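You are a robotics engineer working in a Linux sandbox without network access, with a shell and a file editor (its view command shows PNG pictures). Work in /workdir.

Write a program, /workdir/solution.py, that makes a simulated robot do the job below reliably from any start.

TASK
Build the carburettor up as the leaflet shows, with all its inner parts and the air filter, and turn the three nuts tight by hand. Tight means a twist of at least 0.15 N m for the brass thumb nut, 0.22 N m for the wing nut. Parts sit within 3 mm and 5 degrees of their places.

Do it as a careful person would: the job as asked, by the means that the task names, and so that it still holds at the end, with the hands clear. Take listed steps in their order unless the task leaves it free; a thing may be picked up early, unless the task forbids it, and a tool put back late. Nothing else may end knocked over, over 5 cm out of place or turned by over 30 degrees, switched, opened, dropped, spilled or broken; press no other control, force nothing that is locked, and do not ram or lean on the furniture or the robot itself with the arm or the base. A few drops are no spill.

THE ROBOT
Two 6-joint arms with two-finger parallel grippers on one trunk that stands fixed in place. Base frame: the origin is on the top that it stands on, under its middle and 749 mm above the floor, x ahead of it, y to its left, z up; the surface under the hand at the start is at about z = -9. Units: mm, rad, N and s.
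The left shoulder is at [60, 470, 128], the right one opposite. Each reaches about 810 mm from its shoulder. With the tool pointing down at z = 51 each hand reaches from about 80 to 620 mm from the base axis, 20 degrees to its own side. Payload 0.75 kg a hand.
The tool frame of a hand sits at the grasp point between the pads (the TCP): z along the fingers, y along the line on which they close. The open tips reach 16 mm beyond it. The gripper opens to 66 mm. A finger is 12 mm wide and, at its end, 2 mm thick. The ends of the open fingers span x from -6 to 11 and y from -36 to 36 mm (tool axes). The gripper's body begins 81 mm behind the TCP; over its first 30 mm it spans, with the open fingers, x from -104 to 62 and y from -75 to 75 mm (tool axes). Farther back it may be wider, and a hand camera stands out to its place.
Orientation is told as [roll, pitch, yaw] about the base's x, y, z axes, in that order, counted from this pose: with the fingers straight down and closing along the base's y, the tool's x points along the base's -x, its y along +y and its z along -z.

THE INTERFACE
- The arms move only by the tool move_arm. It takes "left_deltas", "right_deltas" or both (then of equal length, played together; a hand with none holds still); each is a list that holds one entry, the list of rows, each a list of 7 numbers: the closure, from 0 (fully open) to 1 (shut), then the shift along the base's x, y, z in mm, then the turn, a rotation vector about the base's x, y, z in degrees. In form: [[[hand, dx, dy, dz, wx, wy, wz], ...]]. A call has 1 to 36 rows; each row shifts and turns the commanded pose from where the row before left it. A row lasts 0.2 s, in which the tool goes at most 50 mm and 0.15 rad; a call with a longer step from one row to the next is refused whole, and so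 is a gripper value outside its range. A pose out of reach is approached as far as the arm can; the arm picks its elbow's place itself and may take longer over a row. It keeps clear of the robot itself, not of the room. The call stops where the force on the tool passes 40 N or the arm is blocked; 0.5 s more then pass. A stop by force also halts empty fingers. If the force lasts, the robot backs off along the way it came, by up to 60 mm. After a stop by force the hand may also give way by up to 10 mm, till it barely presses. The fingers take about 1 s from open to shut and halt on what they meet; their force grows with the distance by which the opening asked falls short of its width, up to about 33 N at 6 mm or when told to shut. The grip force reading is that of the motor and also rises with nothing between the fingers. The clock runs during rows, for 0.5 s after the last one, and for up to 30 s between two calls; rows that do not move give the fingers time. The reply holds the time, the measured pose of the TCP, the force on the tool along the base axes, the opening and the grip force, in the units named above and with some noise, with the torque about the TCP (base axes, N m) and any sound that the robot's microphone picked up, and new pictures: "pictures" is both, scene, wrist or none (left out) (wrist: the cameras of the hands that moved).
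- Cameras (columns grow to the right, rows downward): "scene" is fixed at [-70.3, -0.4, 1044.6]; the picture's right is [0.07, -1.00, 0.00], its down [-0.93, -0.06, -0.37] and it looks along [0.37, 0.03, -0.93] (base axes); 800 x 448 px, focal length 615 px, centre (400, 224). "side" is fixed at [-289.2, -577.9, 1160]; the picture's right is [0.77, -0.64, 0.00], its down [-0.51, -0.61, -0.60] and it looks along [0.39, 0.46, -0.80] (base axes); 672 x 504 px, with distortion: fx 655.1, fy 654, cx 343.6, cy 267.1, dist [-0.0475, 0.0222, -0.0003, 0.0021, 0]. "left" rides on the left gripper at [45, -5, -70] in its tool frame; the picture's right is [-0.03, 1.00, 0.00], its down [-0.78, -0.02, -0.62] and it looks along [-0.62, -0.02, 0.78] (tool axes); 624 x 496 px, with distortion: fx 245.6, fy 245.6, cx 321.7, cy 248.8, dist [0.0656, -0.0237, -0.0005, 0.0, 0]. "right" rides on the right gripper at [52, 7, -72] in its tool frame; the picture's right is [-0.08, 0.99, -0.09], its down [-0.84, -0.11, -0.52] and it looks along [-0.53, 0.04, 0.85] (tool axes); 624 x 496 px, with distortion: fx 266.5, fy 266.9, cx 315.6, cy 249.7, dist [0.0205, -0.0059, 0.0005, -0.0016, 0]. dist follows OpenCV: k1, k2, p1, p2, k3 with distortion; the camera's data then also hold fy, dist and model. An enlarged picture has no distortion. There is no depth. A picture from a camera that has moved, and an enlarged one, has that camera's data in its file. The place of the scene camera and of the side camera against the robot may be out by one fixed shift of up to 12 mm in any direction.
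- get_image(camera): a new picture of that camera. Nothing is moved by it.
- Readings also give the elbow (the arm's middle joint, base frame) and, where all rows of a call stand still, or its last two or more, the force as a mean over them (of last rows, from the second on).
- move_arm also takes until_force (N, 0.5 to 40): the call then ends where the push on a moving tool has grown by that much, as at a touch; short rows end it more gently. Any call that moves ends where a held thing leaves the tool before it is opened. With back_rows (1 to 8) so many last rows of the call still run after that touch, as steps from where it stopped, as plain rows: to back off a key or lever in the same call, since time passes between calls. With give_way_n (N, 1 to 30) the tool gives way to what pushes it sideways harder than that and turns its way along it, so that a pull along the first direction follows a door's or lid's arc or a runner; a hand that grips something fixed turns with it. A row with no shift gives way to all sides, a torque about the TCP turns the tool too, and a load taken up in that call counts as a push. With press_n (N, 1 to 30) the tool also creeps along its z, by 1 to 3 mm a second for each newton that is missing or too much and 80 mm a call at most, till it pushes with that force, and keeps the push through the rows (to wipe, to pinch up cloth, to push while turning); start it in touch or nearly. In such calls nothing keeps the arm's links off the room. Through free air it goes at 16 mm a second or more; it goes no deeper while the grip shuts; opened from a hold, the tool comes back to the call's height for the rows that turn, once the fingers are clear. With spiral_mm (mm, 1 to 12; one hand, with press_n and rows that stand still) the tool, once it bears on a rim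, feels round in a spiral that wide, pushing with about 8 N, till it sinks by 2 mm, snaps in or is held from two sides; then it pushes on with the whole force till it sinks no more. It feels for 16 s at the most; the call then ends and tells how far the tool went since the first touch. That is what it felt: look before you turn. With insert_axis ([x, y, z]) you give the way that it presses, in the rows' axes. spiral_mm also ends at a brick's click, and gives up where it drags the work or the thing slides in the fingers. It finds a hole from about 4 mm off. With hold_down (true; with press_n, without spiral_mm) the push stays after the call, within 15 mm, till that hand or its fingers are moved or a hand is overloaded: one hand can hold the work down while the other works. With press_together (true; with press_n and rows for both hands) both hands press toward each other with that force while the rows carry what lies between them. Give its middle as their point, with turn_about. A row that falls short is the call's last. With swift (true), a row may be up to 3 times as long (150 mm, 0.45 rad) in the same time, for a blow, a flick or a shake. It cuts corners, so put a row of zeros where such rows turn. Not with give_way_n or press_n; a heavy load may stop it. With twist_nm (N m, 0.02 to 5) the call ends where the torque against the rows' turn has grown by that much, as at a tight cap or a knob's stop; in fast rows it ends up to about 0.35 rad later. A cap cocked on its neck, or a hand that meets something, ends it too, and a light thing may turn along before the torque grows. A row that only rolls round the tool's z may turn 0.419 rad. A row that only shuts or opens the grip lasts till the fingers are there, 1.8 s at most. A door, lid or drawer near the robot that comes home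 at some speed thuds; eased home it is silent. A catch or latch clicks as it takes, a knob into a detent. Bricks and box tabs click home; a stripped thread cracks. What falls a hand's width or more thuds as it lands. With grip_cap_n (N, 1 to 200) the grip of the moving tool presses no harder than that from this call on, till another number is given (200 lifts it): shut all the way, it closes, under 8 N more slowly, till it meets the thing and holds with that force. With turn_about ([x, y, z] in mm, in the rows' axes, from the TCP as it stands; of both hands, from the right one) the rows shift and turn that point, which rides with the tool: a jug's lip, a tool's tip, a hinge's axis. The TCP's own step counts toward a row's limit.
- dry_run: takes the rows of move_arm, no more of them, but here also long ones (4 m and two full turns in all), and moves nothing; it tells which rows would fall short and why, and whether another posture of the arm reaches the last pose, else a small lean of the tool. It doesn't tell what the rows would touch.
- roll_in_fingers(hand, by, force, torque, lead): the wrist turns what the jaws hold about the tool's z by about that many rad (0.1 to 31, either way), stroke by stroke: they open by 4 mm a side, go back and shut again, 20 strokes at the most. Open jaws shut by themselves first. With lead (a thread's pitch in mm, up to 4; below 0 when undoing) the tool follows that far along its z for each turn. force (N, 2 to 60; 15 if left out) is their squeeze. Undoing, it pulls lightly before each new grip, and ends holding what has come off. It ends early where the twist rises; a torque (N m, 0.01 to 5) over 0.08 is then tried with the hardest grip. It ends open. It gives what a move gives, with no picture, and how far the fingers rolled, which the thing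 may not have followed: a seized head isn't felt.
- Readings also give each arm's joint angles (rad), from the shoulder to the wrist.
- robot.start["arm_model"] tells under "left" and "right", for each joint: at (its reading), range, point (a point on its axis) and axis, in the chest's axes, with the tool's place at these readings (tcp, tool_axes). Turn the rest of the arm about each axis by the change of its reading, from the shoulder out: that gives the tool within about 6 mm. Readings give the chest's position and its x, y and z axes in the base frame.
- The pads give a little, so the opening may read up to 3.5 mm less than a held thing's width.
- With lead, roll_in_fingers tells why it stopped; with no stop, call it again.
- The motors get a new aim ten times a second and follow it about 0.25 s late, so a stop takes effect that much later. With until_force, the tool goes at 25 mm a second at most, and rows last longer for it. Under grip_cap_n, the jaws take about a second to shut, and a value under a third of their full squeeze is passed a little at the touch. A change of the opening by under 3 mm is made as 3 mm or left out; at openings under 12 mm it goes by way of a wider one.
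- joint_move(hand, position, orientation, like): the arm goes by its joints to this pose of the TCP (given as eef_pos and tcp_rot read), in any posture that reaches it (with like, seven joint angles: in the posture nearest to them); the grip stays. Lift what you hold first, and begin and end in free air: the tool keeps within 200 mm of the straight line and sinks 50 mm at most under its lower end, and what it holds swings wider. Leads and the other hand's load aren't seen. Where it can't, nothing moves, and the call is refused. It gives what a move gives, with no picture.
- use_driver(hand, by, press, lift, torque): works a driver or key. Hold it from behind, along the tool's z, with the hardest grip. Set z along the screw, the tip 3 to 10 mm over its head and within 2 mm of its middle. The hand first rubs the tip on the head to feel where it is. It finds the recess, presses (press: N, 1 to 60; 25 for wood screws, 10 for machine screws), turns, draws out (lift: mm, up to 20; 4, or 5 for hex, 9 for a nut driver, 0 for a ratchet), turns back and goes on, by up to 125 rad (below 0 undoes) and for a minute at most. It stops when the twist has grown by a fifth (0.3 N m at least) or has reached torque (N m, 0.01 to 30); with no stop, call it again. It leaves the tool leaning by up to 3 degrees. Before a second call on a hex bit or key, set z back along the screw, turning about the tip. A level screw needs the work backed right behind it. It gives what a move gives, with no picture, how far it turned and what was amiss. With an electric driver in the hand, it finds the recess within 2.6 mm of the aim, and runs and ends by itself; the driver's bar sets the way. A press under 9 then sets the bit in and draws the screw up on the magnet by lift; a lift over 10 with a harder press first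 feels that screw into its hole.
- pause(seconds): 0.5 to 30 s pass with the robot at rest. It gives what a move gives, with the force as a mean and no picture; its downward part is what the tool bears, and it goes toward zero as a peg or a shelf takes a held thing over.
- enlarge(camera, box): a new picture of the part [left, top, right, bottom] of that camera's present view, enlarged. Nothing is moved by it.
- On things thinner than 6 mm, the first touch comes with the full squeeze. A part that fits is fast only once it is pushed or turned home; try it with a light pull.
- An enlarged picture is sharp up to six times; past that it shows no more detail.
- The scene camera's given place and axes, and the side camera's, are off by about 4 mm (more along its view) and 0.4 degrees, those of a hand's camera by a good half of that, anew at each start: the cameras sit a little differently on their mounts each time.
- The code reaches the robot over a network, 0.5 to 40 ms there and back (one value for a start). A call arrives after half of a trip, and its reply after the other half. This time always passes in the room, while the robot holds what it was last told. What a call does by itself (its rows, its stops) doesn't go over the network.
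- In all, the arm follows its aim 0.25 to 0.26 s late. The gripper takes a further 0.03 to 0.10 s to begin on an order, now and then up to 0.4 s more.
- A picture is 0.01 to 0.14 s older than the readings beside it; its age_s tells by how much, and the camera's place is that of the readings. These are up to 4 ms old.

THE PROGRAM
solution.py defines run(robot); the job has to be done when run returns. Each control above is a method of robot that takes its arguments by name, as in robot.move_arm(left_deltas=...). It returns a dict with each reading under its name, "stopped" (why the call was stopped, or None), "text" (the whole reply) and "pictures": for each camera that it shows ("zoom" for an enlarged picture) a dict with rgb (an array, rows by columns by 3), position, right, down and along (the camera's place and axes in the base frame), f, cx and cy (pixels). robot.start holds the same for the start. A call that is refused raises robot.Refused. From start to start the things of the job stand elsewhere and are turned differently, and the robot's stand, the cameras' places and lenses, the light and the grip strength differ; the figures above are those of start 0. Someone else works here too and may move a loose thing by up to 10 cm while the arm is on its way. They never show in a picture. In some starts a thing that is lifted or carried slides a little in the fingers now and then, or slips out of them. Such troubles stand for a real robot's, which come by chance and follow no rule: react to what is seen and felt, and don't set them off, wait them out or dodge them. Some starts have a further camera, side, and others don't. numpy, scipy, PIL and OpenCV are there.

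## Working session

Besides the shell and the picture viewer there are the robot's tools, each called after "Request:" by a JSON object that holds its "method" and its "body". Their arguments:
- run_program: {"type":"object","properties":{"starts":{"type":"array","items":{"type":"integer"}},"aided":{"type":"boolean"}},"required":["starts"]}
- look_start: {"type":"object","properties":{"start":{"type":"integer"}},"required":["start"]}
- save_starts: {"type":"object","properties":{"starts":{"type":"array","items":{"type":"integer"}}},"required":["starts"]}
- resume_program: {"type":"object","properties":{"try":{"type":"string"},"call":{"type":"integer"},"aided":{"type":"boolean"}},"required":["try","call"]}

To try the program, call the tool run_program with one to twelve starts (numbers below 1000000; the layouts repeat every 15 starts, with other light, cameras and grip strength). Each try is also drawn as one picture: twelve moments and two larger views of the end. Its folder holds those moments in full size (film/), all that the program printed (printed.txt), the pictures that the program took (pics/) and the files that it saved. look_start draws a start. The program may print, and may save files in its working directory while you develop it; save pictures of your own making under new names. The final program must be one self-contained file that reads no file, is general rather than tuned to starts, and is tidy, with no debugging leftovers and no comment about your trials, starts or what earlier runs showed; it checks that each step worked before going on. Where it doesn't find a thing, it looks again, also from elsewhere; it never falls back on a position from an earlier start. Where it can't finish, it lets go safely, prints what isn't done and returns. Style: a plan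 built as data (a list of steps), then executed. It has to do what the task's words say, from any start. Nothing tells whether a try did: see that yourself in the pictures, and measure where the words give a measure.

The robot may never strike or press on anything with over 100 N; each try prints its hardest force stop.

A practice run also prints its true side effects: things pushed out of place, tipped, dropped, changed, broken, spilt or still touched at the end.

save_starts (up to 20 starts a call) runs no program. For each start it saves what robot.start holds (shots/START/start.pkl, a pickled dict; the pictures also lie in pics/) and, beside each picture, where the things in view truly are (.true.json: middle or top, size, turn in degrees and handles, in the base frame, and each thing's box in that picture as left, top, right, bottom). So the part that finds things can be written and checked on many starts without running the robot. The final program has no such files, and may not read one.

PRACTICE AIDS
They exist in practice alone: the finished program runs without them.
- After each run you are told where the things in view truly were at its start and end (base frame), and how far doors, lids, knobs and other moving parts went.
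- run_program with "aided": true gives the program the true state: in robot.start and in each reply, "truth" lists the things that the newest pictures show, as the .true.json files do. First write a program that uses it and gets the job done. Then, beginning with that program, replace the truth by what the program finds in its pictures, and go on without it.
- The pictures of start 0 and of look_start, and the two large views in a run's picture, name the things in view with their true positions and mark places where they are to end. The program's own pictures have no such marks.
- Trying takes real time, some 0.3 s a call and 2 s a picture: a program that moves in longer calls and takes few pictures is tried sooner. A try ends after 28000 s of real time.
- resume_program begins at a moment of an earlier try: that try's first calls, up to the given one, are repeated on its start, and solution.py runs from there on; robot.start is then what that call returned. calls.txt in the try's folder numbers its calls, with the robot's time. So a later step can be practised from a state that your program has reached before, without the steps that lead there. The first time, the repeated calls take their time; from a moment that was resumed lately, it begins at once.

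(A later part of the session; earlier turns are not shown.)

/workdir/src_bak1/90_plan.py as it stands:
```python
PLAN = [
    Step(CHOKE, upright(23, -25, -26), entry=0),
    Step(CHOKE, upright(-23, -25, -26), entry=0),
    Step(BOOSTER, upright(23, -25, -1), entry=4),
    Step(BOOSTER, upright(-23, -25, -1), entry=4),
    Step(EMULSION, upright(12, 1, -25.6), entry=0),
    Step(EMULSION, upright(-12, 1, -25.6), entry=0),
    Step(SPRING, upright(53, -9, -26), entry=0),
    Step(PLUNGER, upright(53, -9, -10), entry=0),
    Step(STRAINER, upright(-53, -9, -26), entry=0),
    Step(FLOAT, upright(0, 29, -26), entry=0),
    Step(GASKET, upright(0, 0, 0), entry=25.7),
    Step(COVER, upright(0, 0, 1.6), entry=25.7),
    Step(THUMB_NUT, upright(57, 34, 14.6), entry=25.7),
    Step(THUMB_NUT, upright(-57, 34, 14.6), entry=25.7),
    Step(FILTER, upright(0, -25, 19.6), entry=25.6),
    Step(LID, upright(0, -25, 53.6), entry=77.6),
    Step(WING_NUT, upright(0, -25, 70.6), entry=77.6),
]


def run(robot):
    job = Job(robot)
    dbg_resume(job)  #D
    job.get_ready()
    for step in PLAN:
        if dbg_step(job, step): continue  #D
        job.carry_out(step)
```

```bash
cd /workdir && cat src/90_plan.py && cat build.py && cat lg ev
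```

```text
PLAN = [
    Step(CHOKE, on=BODY, seat=upright(23, -25, -26), depth=26),
    Step(CHOKE, on=BODY, seat=upright(-23, -25, -26), depth=26),
    Step(BOOSTER, on=BODY, seat=upright(23, -25, -1), depth=5),
    Step(BOOSTER, on=BODY, seat=upright(-23, -25, -1), depth=5),
    Step(EMULSION, on=BODY, seat=upright(12, 1, -26), depth=26),
    Step(EMULSION, on=BODY, seat=upright(-12, 1, -26), depth=26),
    Step(SPRING, on=BODY, seat=upright(53, -9, -26), depth=26),
    Step(PLUNGER, on=BODY, seat=upright(53, -9, -10), depth=10),
    Step(STRAINER, on=BODY, seat=upright(-53, -9, -26), depth=26),
    Step(FLOAT, on=BODY, seat=upright(0, 29, -26), depth=26),
    Step(GASKET, on=BODY, seat=upright(0, 0, 0), depth=25.7),
    Step(COVER, on=BODY, seat=upright(0, 0, 1.6), depth=24.1),
    Step(THUMB_NUT, on=BODY, seat=upright(57, 34, 13.5), depth=12.2),
    Step(THUMB_NUT, on=BODY, seat=upright(-57, 34, 13.5), depth=12.2),
    Step(FILTER, on=COVER, seat=upright(0, -25, 17), depth=5),
    Step(LID, on=COVER, seat=upright(0, -25, 50.5), depth=25.7),
    Step(WING_NUT, on=COVER, seat=upright(0, -25, 67.3), depth=8.9),
]


def run(robot):
    job, steps = Job(robot), list(PLAN)
    if dbg_resume(job): Job.get_ready = lambda self: None  #D
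    steps = steps[FIRST:]  #D
    try:
        job.get_ready()
        while steps:
            if dbg_step(job, steps[0]): return  #D
            if not job.carry_out(steps[0]):
                if DROPS: dbg("FAILED"); job.clear_hands(); job.last_seen = None; steps.pop(0); continue  #D
                break
            steps.pop(0)
        job.clear_hands()
    except Mishap as mishap:
        print(f"Trouble: {mishap}.")
    print("Not done: " + ", ".join(step.kind.name for step in steps) + "." if steps else "The carburettor is built up.")
    dbg("RESULT", len(steps), "left")  #D
#!/usr/bin/env python
"""build.py [first last [run-to-resume]] | final"""
import glob,sys,re
src=''.join(open(f).read() for f in sorted(glob.glob('/workdir/src/[1-9]*.py')))
a=sys.argv[1:]
if a[:1]==['final']:
    src=''.join(l for l in src.splitlines(True) if not l.rstrip().endswith('#D'))
else:
    first,last=(int(a[0]),int(a[1])) if a else (0,16); aims='None'
    if len(a)>2:
        L=open(f'/workdir/runs/{a[2]}/log.txt').read().splitlines()
        k=[i for i,l in enumerate(L) if f'|STEP {first} ' in l][0]
        import os,base64,zlib
        f=f'/workdir/runs/{a[2]}/state{first}.pkl'
        if os.path.exists(f): aims=repr(base64.b64encode(zlib.compress(open(f,'rb').read())).decode())
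        n=len(open(f'/workdir/runs/{a[2]}/calls.txt').read().splitlines()); total=int(L[-1].split('|')[1])
        print('resume at call',int(L[k].split('|')[1])+n-total)
    import os; src+=f'\nFIRST, LAST, STATE, DROPS = {first}, {last}, {aims}, {os.environ.get("DROPS",0)}\n'+open('/workdir/dev/debug.py').read()
compile(src,'solution.py','exec'); open('/workdir/solution.py','w').write(src); print(len(src.splitlines()),'lines')
#!/bin/bash
# lg run [level] [from-step] [to-step]
awk -F'|' -v L=${2:-1} -v A=${3:--1} -v B=${4:-99} 'BEGIN{s=-1} $3~/^STEP/{split($3,w," "); s=w[2]} $1<=L && s>=A && s<=B {sub(/^[^|]*\|/,""); print}' /workdir/runs/$1/log.txt | cut -c1-${W:-260}
#!/bin/bash
# ev run from to : events only
W=${W:-150} ./lg $1 1 ${2:--1} ${3:-99} | grep -E "STEP|DROP|MISHAP|trace|plan|put down|FAILED|CRASH|shut|spare -|after press|pulled|seat " | sed 's/(the readings.*//; s/ cpu=.*//; s/stopped in row.*the force on the tool passed its limit/FORCE/'
```

```bash
cd /workdir && cat src/10_geometry.py src/15_kinematics.py src/20_shapes.py src/25_parts.py
```

```text
"""Builds up the carburettor from its leaflet with the two arms.

Every part is a small edge model. The fixed cameras find the parts, the hand cameras measure
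them, and pictures of the carburettor's body tell where each hand truly is. PLAN, at the end of
this file, lists the steps; run() executes them and checks each one before it goes on.
"""
import re
from contextlib import suppress
from dataclasses import dataclass, field, replace
from functools import cached_property, partial
from itertools import islice
from operator import attrgetter, itemgetter

import cv2
import numpy as np
from scipy.linalg import block_diag
from scipy.spatial.distance import cdist
from scipy.spatial.transform import Rotation

# ---------------------------------------------------------------------------------------------
# Poses: 4 x 4 matrices, in mm and rad
# ---------------------------------------------------------------------------------------------

DEG = np.pi / 180
norm = np.linalg.norm


def pose(place=(0, 0, 0), turn=(0, 0, 0)):
    """A pose from a place and a rotation vector or matrix."""
    turn = np.asarray(turn, float)
    out = np.eye(4)
    out[:3, :3] = turn if turn.ndim == 2 else cv2.Rodrigues(turn)[0]
    out[:3, 3] = place
    return out


def upright(x=0.0, y=0.0, z=0.0, yaw=0.0):
    return pose((x, y, z), (0, 0, yaw))


def inverse(frame):
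    return pose(-frame[:3, :3].T @ frame[:3, 3], frame[:3, :3].T)


def apply(frame, points):
    return np.asarray(points, float) @ frame[:3, :3].T + frame[:3, 3]


def nudged(frame, change):
    """The frame shifted by change[:3] and turned about its own origin by change[3:]."""
    return pose(frame[:3, 3] + change[:3], pose(turn=change[3:6])[:3, :3] @ frame[:3, :3])


def difference(goal, frame):
    """The change that nudges the frame to the goal."""
    turn = Rotation.from_matrix(goal[:3, :3] @ frame[:3, :3].T).as_rotvec()
    return np.r_[goal[:3, 3] - frame[:3, 3], turn]


def scaled(frame, scale):
    return pose(frame[:3, 3] * scale, frame[:3, :3])


def raised(frame, height):
    return upright(z=height) @ frame


def yaw_of(frame):
    return np.arctan2(-frame[0, 1], frame[1, 1])


def lean_of(frame):
    return np.arccos(np.clip(frame[2, 2], -1, 1))


def wrap(angle):
    return (angle + np.pi) % (2 * np.pi) - np.pi


def unit(vectors):
    return vectors / np.maximum(norm(vectors, axis=-1, keepdims=True), 1e-9)


def turn_between(first, second):
    """The shortest rotation vector that takes one unit vector to another."""
    axis = np.cross(first, second)
    return unit(axis) * np.arctan2(norm(axis), np.dot(first, second))


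def at_height(points, z):
    return np.c_[points, np.full(len(points), z)]


def lattice(*halves_and_steps):
    """The points of a regular grid around zero, from a half width and a step for each axis."""
    axes = [np.arange(-int(half / step + 1e-6), half / step + 1e-6) * step for half, step in halves_and_steps]
    return np.stack(np.meshgrid(*axes), -1).reshape(-1, len(axes))


def spread_over(count, most):
    """At most so many indices, evenly spread."""
    return np.linspace(0, count - 1, min(count, most)).astype(int)


# ---------------------------------------------------------------------------------------------
# Kinematics of the two arms
# ---------------------------------------------------------------------------------------------

SHOULDERS = {"left": np.array([60.0, 470, 128]), "right": np.array([60.0, -470, 128])}
LINKS = [((0, 0, 0), 2), ((0, 0, 0), 1), ((59.55, 0, 300), 1),
         ((200, 0, 0), 0), ((100, 0, 0), 1), ((70, 0, 0), 0)]
FLANGE = pose((129.8, 0, 0), (0, np.pi / 2, 0))
JOINT_RANGE = np.array([[-2.6, -1.7, -1.48, -2.0, 0.35, -2.98], [2.6, 1.16, 1.5, 2.0, 2.14, 2.98]])
FINGERS_DOWN = pose(turn=(0, np.pi, 0))


def link_frames(side, joints):
    """The frames of the six joints, and last that of the tool."""
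    frames = [pose(SHOULDERS[side])]
    for (offset, axis), angle in zip(LINKS, joints):
        frames.append(frames[-1] @ pose(offset, np.eye(3)[axis] * angle))
    return frames[1:] + [frames[-1] @ FLANGE]


def tool_at(side, joints):
    return link_frames(side, joints)[-1]


def jacobian(side, joints, point=(0, 0, 0)):
    """How each joint (the columns) shifts this point of the tool, and turns the tool."""
    *frames, tool = link_frames(side, joints)
    axes = np.array([frame[:3, axis] for frame, (_, axis) in zip(frames, LINKS)])
    return np.c_[np.cross(axes, apply(tool, point) - np.array(frames)[:, :3, 3]), axes].T


def joints_for(side, tool):
    """The joint angles for this pose of the tool; past its reach, those of the stretched arm."""
    x, y, z = tool[:3, 3] - 199.8 * tool[:3, 2] - SHOULDERS[side]
    upper, fore = np.hypot(59.55, 300), 300
    span = np.clip(norm((x, y, z)), 50, upper + fore - 0.01)
    heading, rise = np.arctan2(y, x), np.arctan2(z, np.hypot(x, y))
    lift = rise + np.arccos((upper ** 2 + span ** 2 - fore ** 2) / (2 * upper * span))
    dip = np.arccos((fore ** 2 + span ** 2 - upper ** 2) / (2 * fore * span)) - rise
    shoulder = np.arctan2(300, 59.55) - lift
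    wrist = (upright(yaw=heading) @ pose(turn=(0, dip, 0)))[:3, :3].T @ tool[:3, :3] @ FLANGE[:3, :3].T
    return np.array([heading, shoulder, dip - shoulder, np.arctan2(wrist[1, 0], -wrist[2, 0]),
                     np.arccos(np.clip(wrist[0, 0], -1, 1)), np.arctan2(wrist[0, 1], wrist[0, 2])])


def read_pose(reading, side):
    turn = Rotation.from_euler("xyz", reading[side + "_tcp_rot"]).as_matrix()
    return pose(reading[side + "_eef_pos"], turn) @ FINGERS_DOWN


# ---------------------------------------------------------------------------------------------
# Shapes: parts are stacks of prisms whose outlines and holes are boxes with round corners
# ---------------------------------------------------------------------------------------------


@dataclass(frozen=True)
class Outline:
    half_x: float
    half_y: float
    corner: float = 0.0
    x: float = 0.0
    y: float = 0.0

    def distance(self, points):
        """How far the points lie outside (negative: inside)."""
        u = np.abs(points[..., 0] - self.x) - self.half_x + self.corner
        v = np.abs(points[..., 1] - self.y) - self.half_y + self.corner
        return corner_distance(u, v) - self.corner

    def samples(self):
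        """Points along the outline, and their outward normals."""
        if self.corner == self.half_x:
            angles = np.linspace(0, 2 * np.pi, int(17 * self.corner ** 0.5), endpoint=False)
            normals = np.c_[np.cos(angles), np.sin(angles)]
            return normals * self.corner + (self.x, self.y), normals
        points, normals = [], []
        for nx, ny in (1, 0), (0, 1), (-1, 0), (0, -1):
            half = (self.half_y if nx else self.half_x) - self.corner
            count = int(1 + 6 * half ** 0.5)
            for along in (np.arange(count) * 2 + 1 - count) / count * half:
                points.append((nx * self.half_x + ny * along, ny * self.half_y + nx * along))
                normals.append((nx, ny))
        return np.array(points) + (self.x, self.y), np.array(normals, float)


def corner_distance(u, v):
    return np.hypot(np.maximum(u, 0), np.maximum(v, 0)) + np.minimum(np.maximum(u, v), 0)


def circle(radius, x=0.0, y=0.0):
    return Outline(radius, radius, radius, x, y)


def pair(radius, x, y):
    return circle(radius, -x, y), circle(radius, x, y)


@dataclass
class Prism:
    bottom: float
    top: float
    outline: Outline
    holes: tuple = ()
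    bevel: float = 0.0
    blind: bool = False
    frame: np.ndarray = field(default_factory=pose)

    @cached_property
    def local(self):
        return np.linalg.inv(self.frame)

    @cached_property
    def rims(self):
        """Per edge sample: place, direction, and the normals of the two faces that meet there."""
        b, root = self.bevel, 0.5 ** 0.5
        corners = [(b, 0, (0, 1), (root, root)), (0, b, (root, root), (1, 0))]
        rows = []
        for shape in (self.outline, *self.holes):
            points, normals = shape.samples()
            normals = normals if shape is self.outline else -normals
            along = at_height(normals[:, ::-1] * (-1, 1), 0)
            ends = (self.top, 1), (self.bottom, -1)
            for z, up in ends[:1] if self.blind and shape is not self.outline else ends:
                for inset, drop, *faces in corners if b else [(0, 0, (0, 1), (1, 0))]:
                    faces = [at_height(normals * out, rise * up) for out, rise in faces]
                    rows.append([at_height(points - normals * inset, z - up * drop), along, *faces])
        return np.concatenate(rows, axis=1)

    @cached_property
    def core(self):
        """Points spread through the material."""
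        shape, half = self.outline, (self.top - self.bottom) / 2
        points = lattice((shape.half_x, shape.half_x / 12), (shape.half_y, shape.half_y / 12),
                         (half, 0.6 * half + 0.01)) + (shape.x, shape.y, self.bottom + half)
        depth = self.depth(points)
        points = points[depth > min(2.0, 0.6 * depth.max())]
        count = int(3 + (shape.half_x * shape.half_y) ** 0.5)
        return apply(self.frame, points[spread_over(len(points), count)])

    def depth(self, points):
        """How far the points lie inside the material, seen along the prism."""
        depth = -self.outline.distance(points)
        for hole in self.holes:
            depth = np.minimum(depth, hole.distance(points))
        return depth

    def distance(self, points):
        points = apply(self.local, points)
        beyond = np.maximum(points[:, 2] - self.top, self.bottom - points[:, 2])
        return corner_distance(-self.depth(points), beyond)

    def edges(self, eye):
        """The edge samples that face the eye: places, directions and which are silhouette."""
        eye = apply(self.local, eye)
        points, along, first, second = self.rims
        facing = sum(((eye - points) * face).sum(1) > 0 for face in (first, second))
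        points, along, outer = points[facing > 0], along[facing > 0], facing[facing > 0] == 1
        shape = self.outline
        to_eye = eye[:2] - (shape.x, shape.y)
        if shape.corner == shape.half_x < norm(to_eye) and self.top - self.bottom > 4:
            heights = np.arange(self.bottom + self.bevel + 0.7, self.top - self.bevel, 1.2)
            for side in -1, 1:
                angle = np.arctan2(*to_eye[::-1]) + side * np.arccos(shape.corner / norm(to_eye))
                foot = shape.x + shape.corner * np.cos(angle), shape.y + shape.corner * np.sin(angle)
                points = np.r_[points, [(*foot, z) for z in heights]]
                along = np.r_[along, [(0, 0, 1)] * len(heights)]
                outer = np.r_[outer, [True] * len(heights)]
        return apply(self.frame, points), along @ self.frame[:3, :3].T, outer

    def hides(self, points, eye, margin):
        """Which points the prism, grown by the margin, hides from the eye."""
        points, shape = apply(self.local, points), self.outline
        rays = unit(apply(self.local, eye) - points)
        margin -= 0.05 + 0.55 * self.bevel
        rise = np.where(np.abs(rays[:, 2]) < 1e-6, 1e-6, rays[:, 2])
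        ends = (np.array([[self.bottom - margin], [self.top + margin]]) - points[:, 2]) / rise
        flat = np.maximum(norm(rays[:, :2], axis=1), 1e-6)
        middle = (((shape.x, shape.y) - points[:, :2]) * rays[:, :2]).sum(1) / flat ** 2
        half = (np.hypot(shape.half_x, shape.half_y) - 0.41 * shape.corner + margin) / flat
        first = np.maximum(np.maximum(ends.min(0), middle - half), 0)
        last = np.minimum(ends.max(0), middle + half)
        hidden = first < last
        steps = np.linspace(first[hidden], last[hidden], 7)[..., None]
        hidden[hidden] = (self.depth(points[hidden] + steps * rays[hidden]) > -margin).any(0)
        return hidden


def tube(bottom, top, radius, bore=0.0, bevel=0.0, frame=pose()):
    return Prism(bottom, top, circle(radius), (circle(bore),) if bore else (), bevel, frame=frame)


def moved(prisms, frame):
    return [replace(prism, frame=frame @ prism.frame) for prism in prisms]


NEAR = 50.0


@dataclass
class Solid:
    """Prisms at the size that the parts have at this start."""
    prisms: list
    scale: float = 1.0

    @cached_property
    def skin(self):
        points = np.concatenate([apply(prism.frame, prism.rims[0]) for prism in self.prisms])
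        return points[spread_over(len(points), 200)] * self.scale

    @cached_property
    def core(self):
        return np.concatenate([prism.core for prism in self.prisms]) * self.scale

    @cached_property
    def middle(self):
        return (self.skin.min(0) + self.skin.max(0)) / 2

    @cached_property
    def radius(self):
        return norm(self.skin - self.middle, axis=1).max()

    def distance(self, frame, points):
        """How far each point is from the solid; exact up to NEAR."""
        points = apply(inverse(frame), points)
        out = norm(points - self.middle, axis=1) - self.radius
        near = out < NEAR
        if near.any():
            local = points[near] / self.scale
            out[near] = self.scale * np.min([prism.distance(local) for prism in self.prisms], axis=0)
        return out

    def eye(self, frame, picture):
        return apply(inverse(frame), picture.eye) / self.scale

    def hides(self, frame, picture, points, margin=0.0):
        local, eye = apply(inverse(frame), points) / self.scale, self.eye(frame, picture)
        return np.any([prism.hides(local, eye, margin) for prism in self.prisms], axis=0)

    def edges(self, frame, picture):
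        """The edge samples in view, in the base frame: places, directions and weights."""
        found = [prism.edges(self.eye(frame, picture)) for prism in self.prisms]
        points, along, outer = map(np.concatenate, zip(*found))
        points = apply(frame, points * self.scale)
        seen = ~self.hides(frame, picture, points)
        return points[seen], along[seen] @ frame[:3, :3].T, np.where(outer[seen], 1.0, 0.5)


@dataclass
class Hand:
    """The gripper in the tool's frame, opened this far."""
    gap: float

    # Sections through a finger: z, x from and to, y from and to (outwards from the gap).
    SECTIONS = [(16, -1.7, 8.45, 0, 1.3), (-20, -10.1, 18.55, 1.3, 8.4),
                (-40, -15, 24.2, 2, 17), (-52, -18, 27.5, 2.4, 50)]
    # Points that fill the camera and the gripper's body.
    CAMERA = lattice((24, 12), (34, 17), (22, 22)) + (60, 0, -78)
    BODY = np.r_[at_height(lattice((83, 83 / 7), (75, 12.5)), 60),
                 lattice((83, 83 / 3), (75, 25), (20, 20))] + (-21, 0, -141)

    @cached_property
    def fingers(self):
        """The corners, by finger and section."""
        corners = np.array([[(far, inner, z), (near, inner, z), (near, outer, z), (far, outer, z)]
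                            for z, far, near, inner, outer in self.SECTIONS]) + (0, self.gap / 2, 0)
        return np.array([corners, corners * (1, -1, 1)])

    @cached_property
    def skin(self):
        rings = np.concatenate([self.fingers, (self.fingers + np.roll(self.fingers, 1, 2)) / 2], 2)
        fingers = [np.linspace(rings[:, k], rings[:, k + 1], count)[k > 0:] for k, count in enumerate((10, 3, 3))]
        return np.r_[np.concatenate(fingers).reshape(-1, 3), self.CAMERA, self.BODY]

    def edges(self, frame, picture):
        ends = [(finger[0, 0], finger[0, 1]) for finger in self.fingers]
        ends += [(finger[0, k], finger[1, k]) for finger in self.fingers for k in range(3)]
        points = np.concatenate([np.linspace(*line, 22)[1:-1] for line in ends])
        along = np.repeat([unit(last - first) for first, last in ends], 20, axis=0)
        return apply(frame, points), along @ frame[:3, :3].T, np.ones(len(points))


# ---------------------------------------------------------------------------------------------
# The parts, at scale 1: z up from the foot (the body: from its top face), x along the body
# ---------------------------------------------------------------------------------------------

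ROUND = 24
FIRM = 200.0


@dataclass
class Grip:
    """Where the fingertips hold a part. They close along its y, turned by roll and by yaw."""
    width: float
    z: float
    x: float = 0.0
    y: float = 0.0
    yaw: float = 0.0
    roll: float = 0.0
    room: float = 7.0
    cost: float = 0.0


@dataclass(eq=False)
class Kind:
    """A kind of part.

    turns: how many ways round it looks the same. mark: a round feature to search for first.
    sway: how far it may lean after a fall. push and twist: what it takes to make it fast.
    """
    name: str
    colours: str
    prisms: list
    grips: list = ()
    turns: int = ROUND
    mark: list = None
    mark_play: float = 3.0
    twin_marks: bool = False
    levels: tuple = (0,)
    sway: float = np.pi
    squeeze: float = FIRM
    push: float = 0.0
    twist: float = 0.0
    weight: float = 0.03


def end_on(length):
    """A grip on the two ends of a part that lies on its side."""
    return Grip(length, length / 2, y=2.5, roll=np.pi / 2, room=5, cost=20)


ALONG_X, ALONG_Y = (0, np.pi / 2, 0), (np.pi / 2, 0, 0)
DECK, CHAMBER, HORN = Outline(69, 49, 8), Outline(38.1, 15.1, y=29), upright(y=-25)

BODY = Kind("body", "grey", [
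    Prism(-30, 0, DECK, (*pair(18.15, 23, -25), *pair(8.4, 53, -9), *pair(4.3, 12, 1), CHAMBER), blind=True),
    *[Prism(0, 25.7, stud) for stud in pair(2.95, 57, 34)], Prism(-70, -67, Outline(80, 60.8))],
    turns=1, mark=[Prism(0, 0, circle(18.15, 23, -25))], mark_play=4, twin_marks=True, levels=(70,))
CHOKE = Kind("choke tube", "grey", [tube(0, 30, 17.6, 14.2, 0.75)], [Grip(35.2, 22), end_on(30)], sway=1.6)
BOOSTER = Kind("booster venturi", "brass", [
    tube(5, 15, 17.6, 13, 0.65), tube(2, 14.5, 6, 3.9), tube(0, 5, 13.6, 11),
    *[Prism(11, 13.4, Outline(3.3, 1.1, x=9.5), frame=upright(yaw=k * 120 * DEG)) for k in range(3)]],
    [Grip(35.2, 8), end_on(15)], turns=3, mark=[tube(5, 15, 17.6, 13)])
EMULSION = Kind("emulsion tube", "brass", [tube(0, 25.6, 4), tube(25.6, 37, 6, 0, 0.8)],
                [Grip(12, 29.5), end_on(37)])
SPRING = Kind("pump spring", "grey", [tube(0, 16, 7.75, 5.65)], [Grip(15.5, 11), end_on(16)],
              sway=1.6, squeeze=15)
PLUNGER = Kind("pump plunger", "grey brass", [tube(0, 9.1, 7.6, 0, 0.65), tube(12, 21, 6, 0, 0.65)],
               [Grip(12, 14), end_on(21)], push=13)
STRAINER = Kind("fuel strainer", "white", [tube(0, 25.4, 7.3), tube(25.4, 36, 7.85, 0, 0.5)],
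                [Grip(15.7, 29.5), end_on(36)], squeeze=12)
FLOAT = Kind("float", "brass", [
    tube(-35.9, 18.5, 13.9, 0, 1.9, pose((0, 0, 15.5), ALONG_X) @ np.diag([1.1, 1, 1, 1])),
    Prism(21.7, 22.8, Outline(7.7, 7.9, x=26.2)), tube(-13.4, 13.4, 1.25, frame=pose((33.9, 0, 23), ALONG_Y))],
    [Grip(27.4, 12, x=-3), *[Grip(28.6, 13, x=-3, y=2 * way, roll=0.7 * way, room=4, cost=20) for way in (-1, 1)]],
    turns=1, mark=[Prism(15, 16, circle(13.9, -9))], mark_play=16, sway=1.7, squeeze=15)
GASKET = Kind("gasket", "green", [
    Prism(0, 1.6, DECK, (*pair(18.4, 23, -25), *pair(8.75, 53, -9), *pair(6.6, 12, 1),
                         *pair(3.55, 57, 34), CHAMBER))],
    [*[Grip(21, -3, x=x, y=3.4, room=5) for x in (-23, 23)],
     Grip(30.9, -3, x=53.5, y=21, yaw=np.pi / 2, room=5, cost=12)],
    turns=1, mark=[Prism(0, 1.6, circle(18.4, 23, -25))], mark_play=6, twin_marks=True, levels=(11, 0),
    sway=0.5, squeeze=12)
COVER = Kind("top cover", "grey", [
    Prism(0, 11.9, DECK, (*pair(18.8, 23, -25), *pair(9, 53, -9), *pair(3.5, 57, 34))),
    Prism(11.9, 15, Outline(40.4, 18.2, y=28.6)), Prism(11.9, 17, circle(60.8), pair(18.8, 23, 0), frame=HORN),
    tube(17, 22, 44, 42.3, frame=HORN), Prism(17, 35, Outline(3, 19.5), frame=HORN),
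    tube(34, 76.2, 2.95, 0, 1, HORN)],
    [Grip(39, 25, y=-25), Grip(6, 23, y=-15, yaw=np.pi / 2, cost=0.5)],
    turns=1, mark=[tube(17, 17, 60.8, frame=HORN), tube(22, 22, 43, frame=HORN)], mark_play=5,
    sway=0.5, weight=0.3)
THUMB_NUT = Kind("thumb nut", "brass", [tube(0, 5.4, 6.8, 3.3), tube(5.4, 18.3, 9.85, 3.3)],
                 [Grip(19.4, 9), end_on(18.3)], twist=0.15)
FILTER = Kind("filter element", "orange brass",
              [tube(0, 3.3, 59.5, 45.5), tube(3.3, 33.7, 59.4, 47.4), tube(33.7, 38, 59.5, 45.5)],
              [Grip(14, 24, y=52.5)], sway=0.6, squeeze=15)
LID = Kind("filter lid", "grey",
           [tube(0, 5, 44), tube(5, 6.2, 62), tube(6.2, 16.9, 18.9, 0, 1.5), tube(16.9, 16.9, 3.8)],
           [Grip(37.4, 9.5)], sway=0.7)
WING_NUT = Kind("wing nut", "grey", [
    tube(0, 9.9, 7.4, 3.35, 0.6),
    *[Prism(-3.5, 3.5, Outline(6.1, 1.45), frame=upright(yaw=yaw) @ pose((10.4, 0, 10), (0, -0.95, 0)))
      for yaw in (0, np.pi)]],
    [Grip(14.8, 3.5), Grip(33.5, 7.5, yaw=np.pi / 2, cost=5)],
    turns=2, mark=[tube(0, 9.9, 7.4, 3.35)], twist=0.22)

RACK_SLOTS = [(EMULSION, upright(-55, 0, 4)), (EMULSION, upright(-19, 0, 4)),
              (SPRING, upright(19, 0, 4)), (PLUNGER, upright(57, 0, 4))]
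RACK = Kind("rack", "wood", [
    Prism(0, 4, Outline(81.5, 14.7)),
    Prism(4, 9.7, Outline(72, 14.7), (circle(5, -55), circle(5, -19), circle(8.6, 19), circle(8.8, 57)))],
    turns=1, mark=[tube(9, 10, 12)], mark_play=60)
```

```bash
cd /workdir && cat src/30_vision.py src/35_search.py src/40_calibration.py
```

```text
# ---------------------------------------------------------------------------------------------
# Vision
# ---------------------------------------------------------------------------------------------

SECTORS = 16


def camera_pose(data):
    axes = Rotation.from_matrix(np.array([data["right"], data["down"], data["along"]]).T)
    return pose(data["position"], axes.as_matrix())


class Picture:
    """A picture without distortion, and the pose that its camera is thought to have."""

    def __init__(self, data, frame):
        self.rgb = np.ascontiguousarray(data["rgb"], np.uint8)
        self.focal = np.array([data["f"], data.get("fy", data["f"])])
        self.centre = np.array([data["cx"], data["cy"]]) - 0.5
        self.size = np.array(self.rgb.shape[1::-1])
        self.frame, self.from_body = frame, None
        self.masked = np.zeros(self.rgb.shape[:2], np.uint8)

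    @property
    def eye(self):
        return self.frame[:3, 3]

    def project(self, points):
        local = (points - self.eye) @ self.frame[:3, :3]
        return local[..., :2] / np.maximum(local[..., 2:], 1.0) * self.focal + self.centre

    def on_level(self, pixels, z):
        """Where the rays through these pixels meet the level z."""
        rays = at_height((np.atleast_2d(pixels) - self.centre) / self.focal, 1) @ self.frame[:3, :3].T
        return self.eye + rays * (z - self.eye[2]) / np.minimum(rays[:, 2:], -1e-3)

    def pixels_per_mm(self, point):
        return self.focal[0] / max((point - self.eye) @ self.frame[:3, 2], 30.0)

    def cells(self, pixels):
        """Row and column of each pixel, and whether the picture shows the scene there."""
        cells = np.rint(pixels).astype(np.int32)
        inner = np.clip(cells, 2, self.size - 3)
        rows, columns = inner[..., 1], inner[..., 0]
        return rows, columns, (cells == inner).all(-1) & (self.masked[rows, columns] == 0)

    def mask(self, corners):
        """Hides the convex thing with these corners from all searches."""
        if ((corners - self.eye) @ self.frame[:3, 2]).min() > 5:
            hull = cv2.convexHull(self.project(corners).astype(np.int32))
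            cv2.fillConvexPoly(self.masked, hull, 1)
            cv2.polylines(self.masked, [hull], True, 1, 7)

    def normals(self, points, along):
        return unit(self.project(points + 0.1 * along) - self.project(points))[:, ::-1] * (1, -1)

    @cached_property
    def smooth(self):
        return cv2.GaussianBlur(self.rgb.astype(np.float32), (0, 0), 1.0)

    @cached_property
    def grain(self):
        first, second = self.smooth[::3, 2::3], self.smooth[::3, :-2:3]
        return np.clip(np.median(norm(first - second, axis=2) / (first.mean(2) + 12) ** 0.5), 0.07, 0.24)

    def noise(self, colours):
        """How large a gradient the grain alone makes among these colours."""
        return self.grain * (colours.mean(-1) + 12) ** 0.5

    @cached_property
    def edge_distances(self):
        """For each direction of an edge's normal, the distance to the nearest such edge."""
        dx, dy = (cv2.Sobel(self.smooth, cv2.CV_32F, *order) / 4 for order in ((1, 0), (0, 1)))
        cosine, sine = (dx * dx - dy * dy).sum(2), 2 * (dx * dy).sum(2)
        angle = np.arctan2(sine, cosine) / 2
        clear = 20 * np.hypot(sine, cosine) ** 0.5 / self.noise(self.smooth)
        edges = cv2.Canny(np.int16(clear * np.cos(angle)), np.int16(clear * np.sin(angle)),
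                          20 * 2.8, 20 * 5, L2gradient=True)
        sector = np.where(edges, np.rint(angle / np.pi * SECTORS) % SECTORS, 255).astype(np.uint8)
        others = [~np.isin(np.arange(256), np.arange(k - 1, k + 2) % SECTORS) for k in range(SECTORS)]
        return np.array([cv2.convertScaleAbs(cv2.distanceTransform(
            cv2.LUT(sector, np.uint8(other)), cv2.DIST_L2, 3)) for other in others])

    @cached_property
    def colours(self):
        """Generous masks of the colours that the parts and the bench have."""
        red, green, blue = cv2.split(np.log(self.smooth + 10))
        red, blue = red - green, blue - green
        return {
            "green": red < -0.17,
            "grey": (red > -0.17) & (red < 0.17) & (blue - red > -0.33),
            "white": (red > -0.17) & (blue > -0.35) & (green > np.median(green[::5, ::5]) + 0.15),
            "paper": (red > -0.17) & (green > np.median(green[::5, ::5]) - 0.6),
            "brass": (red > -0.12) & (blue - red < -0.28) & (blue + red < -0.05),
            "orange": red > 0.2,
            "wood": red > 0.1,
        }

    def share(self, points, colours):
        """The share of the points (the last but one axis) that show one of these colours."""
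        rows, columns, seen = self.cells(self.project(points))
        matches = np.any([self.colours[name][rows, columns] for name in colours.split()], axis=0)
        return np.where(seen, matches, 0.3).mean(-1)

    def crossings(self, pixels, normals, reach):
        """Offsets and strengths of the edges met along each normal."""
        steps = np.arange(-reach - 2, reach + 3)
        lines = pixels[:, None] + steps[:, None] * normals[:, None]
        sideways = normals[:, None, ::-1] * (1, -1)
        left, middle, right = (
            cv2.remap(self.smooth, (lines + k * sideways).astype(np.float32), None,
                      cv2.INTER_LINEAR, borderMode=cv2.BORDER_REPLICATE) for k in (-1.5, 0, 1.5))
        mean = (left + middle + right) / 3
        across = norm(mean[:, 2:] - mean[:, :-2], axis=2)
        before, here, after = across[:, :-2], across[:, 1:-1], across[:, 2:]
        clear = here / self.noise(mean[:, 2:-2])
        slanted = norm(right - left, axis=2)[:, 2:-2] > 0.75 * here
        peak = (here > before) & (here >= after) & (clear > 2.2) & ~slanted
        fine = np.where(peak, (after - before) / np.maximum(4 * here - 2 * (before + after), 1e-6), 0)
        return steps[2:-2] + fine, np.where(peak, clear ** 2 / (clear ** 2 + 36), 0)


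@dataclass
class Fit:
    """A pose, the share of the model's edges that the picture bears out, and the covariance."""
    frame: np.ndarray
    support: float = 0.0
    spread: np.ndarray = None


def sharpness(picture, frame):
    """How closely, in pixels, a model's edge is expected to lie on the picture's."""
    return max(0.8, 0.12 * picture.pixels_per_mm(frame[:3, 3]))


def edge_samples(solid, frame, picture, others, span):
    """For each edge sample: the picture's edges beside it, and how it moves with the pose."""
    points, along, weights = solid.edges(frame, picture)
    pixels, normals = picture.project(points), picture.normals(points, along)
    seen = picture.cells(pixels)[2]
    for other, place in others:
        seen &= ~other.hides(place, picture, points, 0.5)
    shift = np.stack([((picture.project(points + 0.05 * axis) - pixels) * normals).sum(1) / 0.05
                      for axis in np.eye(3)], axis=1)
    slopes, sharp = np.c_[shift, np.cross(points - frame[:3, 3], shift)], sharpness(picture, frame)
    offsets, strengths = picture.crossings(pixels, normals, span)
    return offsets[seen] / sharp, strengths[seen], slopes[seen] / sharp, weights[seen], pixels[seen], seen


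def align(offsets, strengths, slopes, weights, prior, wanted):
    """The change that puts edge samples on the picture's edges, with a narrowing tolerance.

    The prior pulls the change towards wanted. Returns the change, the share of the samples
    that lie on an edge and their information.
    """
    change = np.zeros(6)
    for width in np.r_[np.geomspace(max(offsets.max() / 2.5, 1), 1, 8), 1, 1]:
        likely = strengths * np.exp(-0.5 * ((offsets - (slopes @ change)[:, None]) / width) ** 2)
        total = likely.sum(1)
        targets = (likely * offsets).sum(1) / (total + 1e-9)
        trust = weights * total / (total + 0.15)
        weighted = slopes.T * trust / (4 * width ** 2)
        change = np.linalg.solve(weighted @ slopes + prior, weighted @ targets + prior @ wanted)
    return change, 1.15 * trust.sum() / weights.sum(), weighted @ slopes


def fit(solid, frame, pictures, doubt, reach=2.0, others=(), centre=None):
    """Refines the solid's pose in some pictures.

    doubt holds the deviations allowed from centre (else from frame), in shift and turn.
    reach is how far, in mm, edges are sought; others are (solid, pose) that may hide it.
    """
    centre = frame if centre is None else centre
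    prior, first = np.diag(np.power(doubt, -2.0)), pictures[0]
    for span in np.array([1, 0.4, 0]) * reach * first.pixels_per_mm(frame[:3, 3]):
        span = int(max(span, 3 * sharpness(first, frame) + 1))
        found = [edge_samples(solid, frame, picture, others, span) for picture in pictures]
        *samples, pixels, seen = map(np.concatenate, zip(*found))
        if len(pixels) < 20:
            return Fit(centre)
        change, support, information = align(*samples, prior, difference(centre, frame))
        frame = nudged(frame, change)
    breadth = (np.linalg.eigvalsh(np.cov(pixels.T))[0] + 1) ** 0.5
    ray = np.r_[frame[:3, 3] - first.eye, 0, 0, 0] * 0.4 / breadth
    spread = 3 * np.linalg.inv(information + 3 * prior) + np.outer(ray, ray)
    return Fit(frame, support * min(1.0, len(pixels) / min(60, len(seen) / 3)), spread)


def edge_scores(solid, frame, shifts, picture, tolerance, others=()):
    """How well the solid's edges lie on the picture's, for each shift of the frame."""
    points, along, weights = solid.edges(frame, picture)
    for other, place in others:
        seen = ~other.hides(place, picture, points)
        points, along, weights = points[seen], along[seen], weights[seen]
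    if len(points) < 10:
        return np.zeros(len(shifts))
    normals = picture.normals(points, along)
    sectors = np.rint(np.arctan2(normals[:, 1], normals[:, 0]) / np.pi * SECTORS).astype(int) % SECTORS
    tolerance = max(tolerance * picture.pixels_per_mm(frame[:3, 3]), 2.0)
    scores, kept = np.zeros(len(shifts)), np.arange(len(shifts))
    for most, survivors in (31, len(shifts)), (150, 20 + len(shifts) // 20):
        kept, some = np.argsort(-scores)[:survivors], spread_over(len(points), most)
        rows, columns, seen = picture.cells(picture.project(points[some] + shifts[kept, None]))
        right, crosswise = (np.maximum(1 - picture.edge_distances[k, rows, columns] / tolerance, 0)
                            for k in (sectors[some], sectors[some] - SECTORS // 2))
        scores[:] = 0
        scores[kept] = np.where(seen, right - 0.3 * crosswise, 0.15) @ weights[some] / weights[some].sum()
    return scores


def peaks(scores, places, count, apart):
    """The indices of the best places that lie so far apart."""
    scores, chosen = np.array(scores, float), []
    while len(chosen) < count and len(scores) and scores.max() > 0:
        chosen.append(scores.argmax())
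        scores[norm(places - places[chosen[-1]], axis=1) < apart] = 0
    return chosen


def locate(solid, frames, pictures, radius, doubt, others=(), rise=0.0, step=1.0):
    """The best fit of the solid within a radius and a rise of any of these poses."""
    shifts, starts = lattice((radius, step), (radius, step), (rise, 1.5 * step)), []
    for frame in frames:
        scores = sum(edge_scores(solid, frame, shifts, picture, 1.3 * step, others) for picture in pictures)
        starts += [(scores[k], pose(shifts[k]) @ frame, frame) for k in peaks(scores, shifts, 3, 1.6 * step)]
    starts.sort(key=itemgetter(0), reverse=True)
    fits = [fit(solid, start, pictures, doubt, 1.3 * step, others, frame) for _, start, frame in starts[:3]]
    return max(fits, key=attrgetter("support"), default=Fit(frames[0]))


def ways_round(kind, step):
    """Turns about z that together show a part of this kind every way round."""
    whole = 2 * np.pi / kind.turns
    return [upright(yaw=yaw) for yaw in ([0] if kind.turns == ROUND else np.arange(0, whole, step))]


def spun(frame, kind, angle):
    """The frame, and for a part that isn't round also that frame turned by up to this angle."""
    return [frame @ upright(yaw=k * angle / 2) for k in ([0] if kind.turns == ROUND else range(-2, 3))]


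def tumbles(kind, step):
    """Turns that together show a part of this kind every way that it may lean after a fall."""
    leans = np.arccos(np.arange(1, np.cos(kind.sway), -step ** 2 / (2 * np.pi)))
    return [pose(turn=(lean * np.cos(2.4 * k), lean * np.sin(2.4 * k), 0)) @ upright(yaw=yaw)
            for k, lean in enumerate(leans) for yaw, in lattice((0.6 * kind.sway * (kind.turns == 1), step))]


def on_bench(picture, middles, radius):
    """How much of a ring around each point shows the bench's green."""
    return picture.share(middles[..., None, :] + at_height(circle(0.25).samples()[1], 0) * radius, "green")


def likeness(kind, solid, found, picture):
    """How far a fit looks like this kind, by its edges, its colour and its surroundings."""
    plain = edge_scores(solid, found.frame, np.zeros((1, 3)), picture, 1.0)[0]
    share = picture.share(apply(found.frame, solid.core), kind.colours)
    around = on_bench(picture, apply(found.frame, solid.middle), solid.radius + 6)
    return (found.support + plain) / 2 * min(1.0, 0.4 + share) * min(1.0, 0.7 + around)


def marks_in(picture, kind, mark, places, count):
    """The places at which the picture is most like the kind's round mark."""
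    shares = picture.share(places[:, None] + mark.core[spread_over(len(mark.core), 8)], kind.colours)
    if kind.twin_marks:
        shares[:] = 1
    places, shares = places[shares > 0.35], shares[shares > 0.35]
    if not kind.twin_marks:
        shares *= np.minimum(1, 0.25 + on_bench(picture, places + mark.middle, mark.radius + 12))
    patches = np.rint(places[:, :2] / (0.2 * picture.eye[2])) @ (1, 1000)
    scores = np.zeros(len(places))
    for patch in np.unique(patches):
        some = patches == patch
        middle = places[some].mean(0)
        scores[some] = edge_scores(mark, pose(middle), places[some] - middle, picture, 2.5)
    return places[peaks((scores + 0.1) * np.minimum(1, 0.2 + shares), places, count, 10 + kind.mark_play)]


def candidates(picture, kind, scale, area, count=8):
    """Where the picture may show this kind standing on the area's points: (likeness, pose)."""
    solid, mark = Solid(kind.prisms, scale), Solid(kind.mark or kind.prisms, scale)
    places = area + (0, 0, kind.levels[0] * scale) - mark.middle * (1, 1, 0)
    places = places[picture.cells(picture.project(places + mark.middle))[2]]
    step = np.clip(solid.radius / 25, 1.5, 3)
    shifts = lattice((kind.mark_play, step), (kind.mark_play, step), (0, 1))
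    pivots = [pose(-mark.middle * (side, 1, 1)) for side in (1, -1)[:1 + kind.twin_marks]]
    for place in marks_in(picture, kind, mark, places, count):
        frames = [pose(place + mark.middle) @ turn @ pivot
                  for turn in ways_round(kind, 3 * step / solid.radius) for pivot in pivots]
        scores = np.array([edge_scores(solid, frame, shifts, picture, 1.7 * step) for frame in frames])
        starts = [raised(pose(shifts[scores[k].argmax()]) @ frames[k], (level - kind.levels[0]) * scale)
                  for k in np.argsort(-scores.max(1))[:3] for level in kind.levels]
        fits = [fit(solid, start, [picture], [9, 9, 2, 0.02, 0.02, 0.1], 3 * step) for start in starts]
        yield max(((likeness(kind, solid, one, picture), one.frame) for one in fits), key=itemgetter(0))


def tumbled_poses(kind, solid, pictures, places, yaw, step):
    """Rough poses at which the pictures may show the part, its middle on a place: (score, pose)."""
    rough = Solid(kind.mark, solid.scale) if kind.mark and kind.turns > 1 else solid
    centre = np.median(places, axis=0)
    for turn in tumbles(kind, 0.07 + 3 / solid.radius):
        frame = pose(centre) @ turn @ upright(yaw=yaw) @ pose(-solid.middle)
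        scores = sum(edge_scores(rough, frame, places - centre, picture, 1.3 * step) for picture in pictures)
        for k in peaks(scores, places, 3, 8):
            yield scores[k], pose(places[k] - centre) @ frame


def stitched(whole, tiles):
    """One sharp picture from a whole view and enlarged pieces of it, each with its own exposure."""
    zoom = tiles[0]["f"] / whole["f"]
    canvas = cv2.resize(np.ascontiguousarray(whole["rgb"], np.uint8), None, fx=zoom, fy=zoom)
    for tile in tiles:
        k = tiles[0]["f"] / tile["f"]
        corner = zoom * np.array([whole["cx"], whole["cy"]]) - k * np.array([tile["cx"], tile["cy"]])
        left, top = np.ceil(np.maximum(corner, 0)).astype(int)
        height, width = (k * np.array(tile["rgb"].shape[:2])).astype(int) - 2
        piece = canvas[top:top + height, left:left + width]
        shift = corner - (left, top) + (k - 1) / 2
        sharp = cv2.warpAffine(np.float32(tile["rgb"]), np.c_[k * np.eye(2), shift], piece.shape[1::-1],
                               borderMode=cv2.BORDER_REPLICATE)
        gain = (cv2.blur(np.float32(piece), (81, 81)) + 1) / (cv2.blur(sharp, (81, 81)) + 1)
        piece[:] = np.clip(sharp * gain, 0, 255)
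    return {"rgb": canvas, **{key: zoom * whole[key] for key in ("f", "cx", "cy")}}


# ---------------------------------------------------------------------------------------------
# Calibration: where the body, the cameras and the hands truly are
# ---------------------------------------------------------------------------------------------

UNKNOWNS = {
    "body": [30, 30, 20, 0, 0, 0.1],
    "scale": [0.03, 0, 0, 0, 0, 0],
    **{name: [8, 8, 8, 0.006, 0.006, 0.006] for name in ("scene", "side")},
    **{side: [3, 2.5, 3.5, 0.004, 0.004, 0.004] for side in SHOULDERS},
    **{side + " joints": [0.015, 0.015, 0.015, 0.04, 0.04, 0.04] for side in SHOULDERS},
}
PLAY = 0.001
USUAL_SCALE = 0.96


@dataclass
class Sighting:
    """The body (at scale 1) or a camera's own fingers, in that camera's frame."""
    camera: str
    seen: np.ndarray
    noise: np.ndarray
    joints: np.ndarray
    moment: int
    fingers: bool
    slopes: np.ndarray = None


class Calibration:
    """Least squares over all sightings for the UNKNOWNS, with a Gaussian process for the play."""

    def __init__(self, start):
        self.mounts = {name: camera_pose(data) for name, data in start["pictures"].items()}
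        for side in SHOULDERS:
            self.mounts[side] = inverse(read_pose(start, side)) @ self.mounts[side]
        self.prior = np.concatenate(list(UNKNOWNS.values())) ** 2
        self.begin(pose())

    def begin(self, body):
        self.first_body, self.sightings = body, []
        self.state, self.spread, self.pulls = np.zeros(len(self.prior)), np.diag(self.prior), np.zeros((0, 6))

    def value(self, name, state=None):
        first = 6 * list(UNKNOWNS).index(name)
        return (self.state if state is None else state)[..., first:first + 6]

    @property
    def body(self):
        return nudged(self.first_body, self.value("body"))

    @property
    def scale(self):
        return USUAL_SCALE + self.value("scale")[0]

    def mount(self, camera):
        """A fixed camera in the base frame, a hand's camera in the tool's frame."""
        return nudged(self.mounts[camera], self.value(camera))

    def likeness(self, side, joints, moment):
        """How far each sighting shares its play with this posture at this moment."""
        return np.array([(one.camera == side) * (0.25 * (one.moment == moment) + 0.75 * np.exp(
            -norm(one.joints - joints) / 1.5 - abs(one.moment - moment) / 40)) for one in self.sightings])

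    def offsets(self, side, joints, moment):
        """True minus read joint angles."""
        play = self.likeness(side, joints, moment) @ self.pulls
        return self.value(side + " joints") + PLAY * play

    def error(self, sighting):
        camera = self.mount(sighting.camera)
        if sighting.fingers:
            return difference(camera @ sighting.seen, pose())
        if sighting.camera in SHOULDERS:
            joints = sighting.joints + self.value(sighting.camera + " joints")
            camera = tool_at(sighting.camera, joints) @ camera
        return difference(camera @ scaled(sighting.seen, self.scale), self.body)

    def play_slopes(self, sighting):
        if sighting.camera not in SHOULDERS:
            return np.zeros((6, 6))
        return self.value(sighting.camera + " joints", sighting.slopes) * PLAY

    def add(self, camera, picture, found, joints=np.zeros(6), moment=0, fingers=False):
        """Takes in a fit, unless it contradicts what is known."""
        seen = scaled(inverse(picture.frame) @ found.frame, 1 if fingers else 1 / self.scale)
        floor = [0.1] * 3 + ([0.02] * 3 if fingers else [0.002, 0.002, 0.001])
        new = Sighting(camera, seen, found.spread + np.diag(floor) ** 2, joints, moment, fingers)
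        state, error, errors = self.state, self.error(new), []
        for step in np.eye(len(state)):
            self.state = state + 1e-5 * step
            errors.append(self.error(new))
        self.state, new.slopes = state, (errors - error).T / 1e-5
        play = self.play_slopes(new)
        expected = new.slopes @ self.spread @ new.slopes.T + play @ play.T + new.noise
        self.surprise = error @ np.linalg.solve(expected, error)  #D
        if error @ np.linalg.solve(expected, error) > 45:
            return False
        self.sightings = self.sightings[:30] + self.sightings[30:][-30:] + [new]
        self.solve()
        return True

    def solve(self):
        slopes = np.vstack([one.slopes for one in self.sightings])
        play = np.vstack([self.play_slopes(one) for one in self.sightings])
        alike = [self.likeness(one.camera, one.joints, one.moment) for one in self.sightings]
        gain = (slopes * self.prior).T
        weights = np.linalg.inv(slopes @ gain + play @ play.T * np.kron(alike, np.ones((6, 6)))
                                + block_diag(*[one.noise for one in self.sightings]))
        for _ in range(3):
            errors = np.concatenate([self.error(one) for one in self.sightings])
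            pulls = weights @ (slopes @ self.state - errors)
            self.state = gain @ pulls
        self.evidence = np.linalg.slogdet(weights)[1] - pulls @ (slopes @ self.state - errors)  #D
        self.spread = np.diag(self.prior) - gain @ weights @ gain.T
        self.pulls = (play * pulls[:, None]).reshape(-1, 6, 6).sum(1)
```

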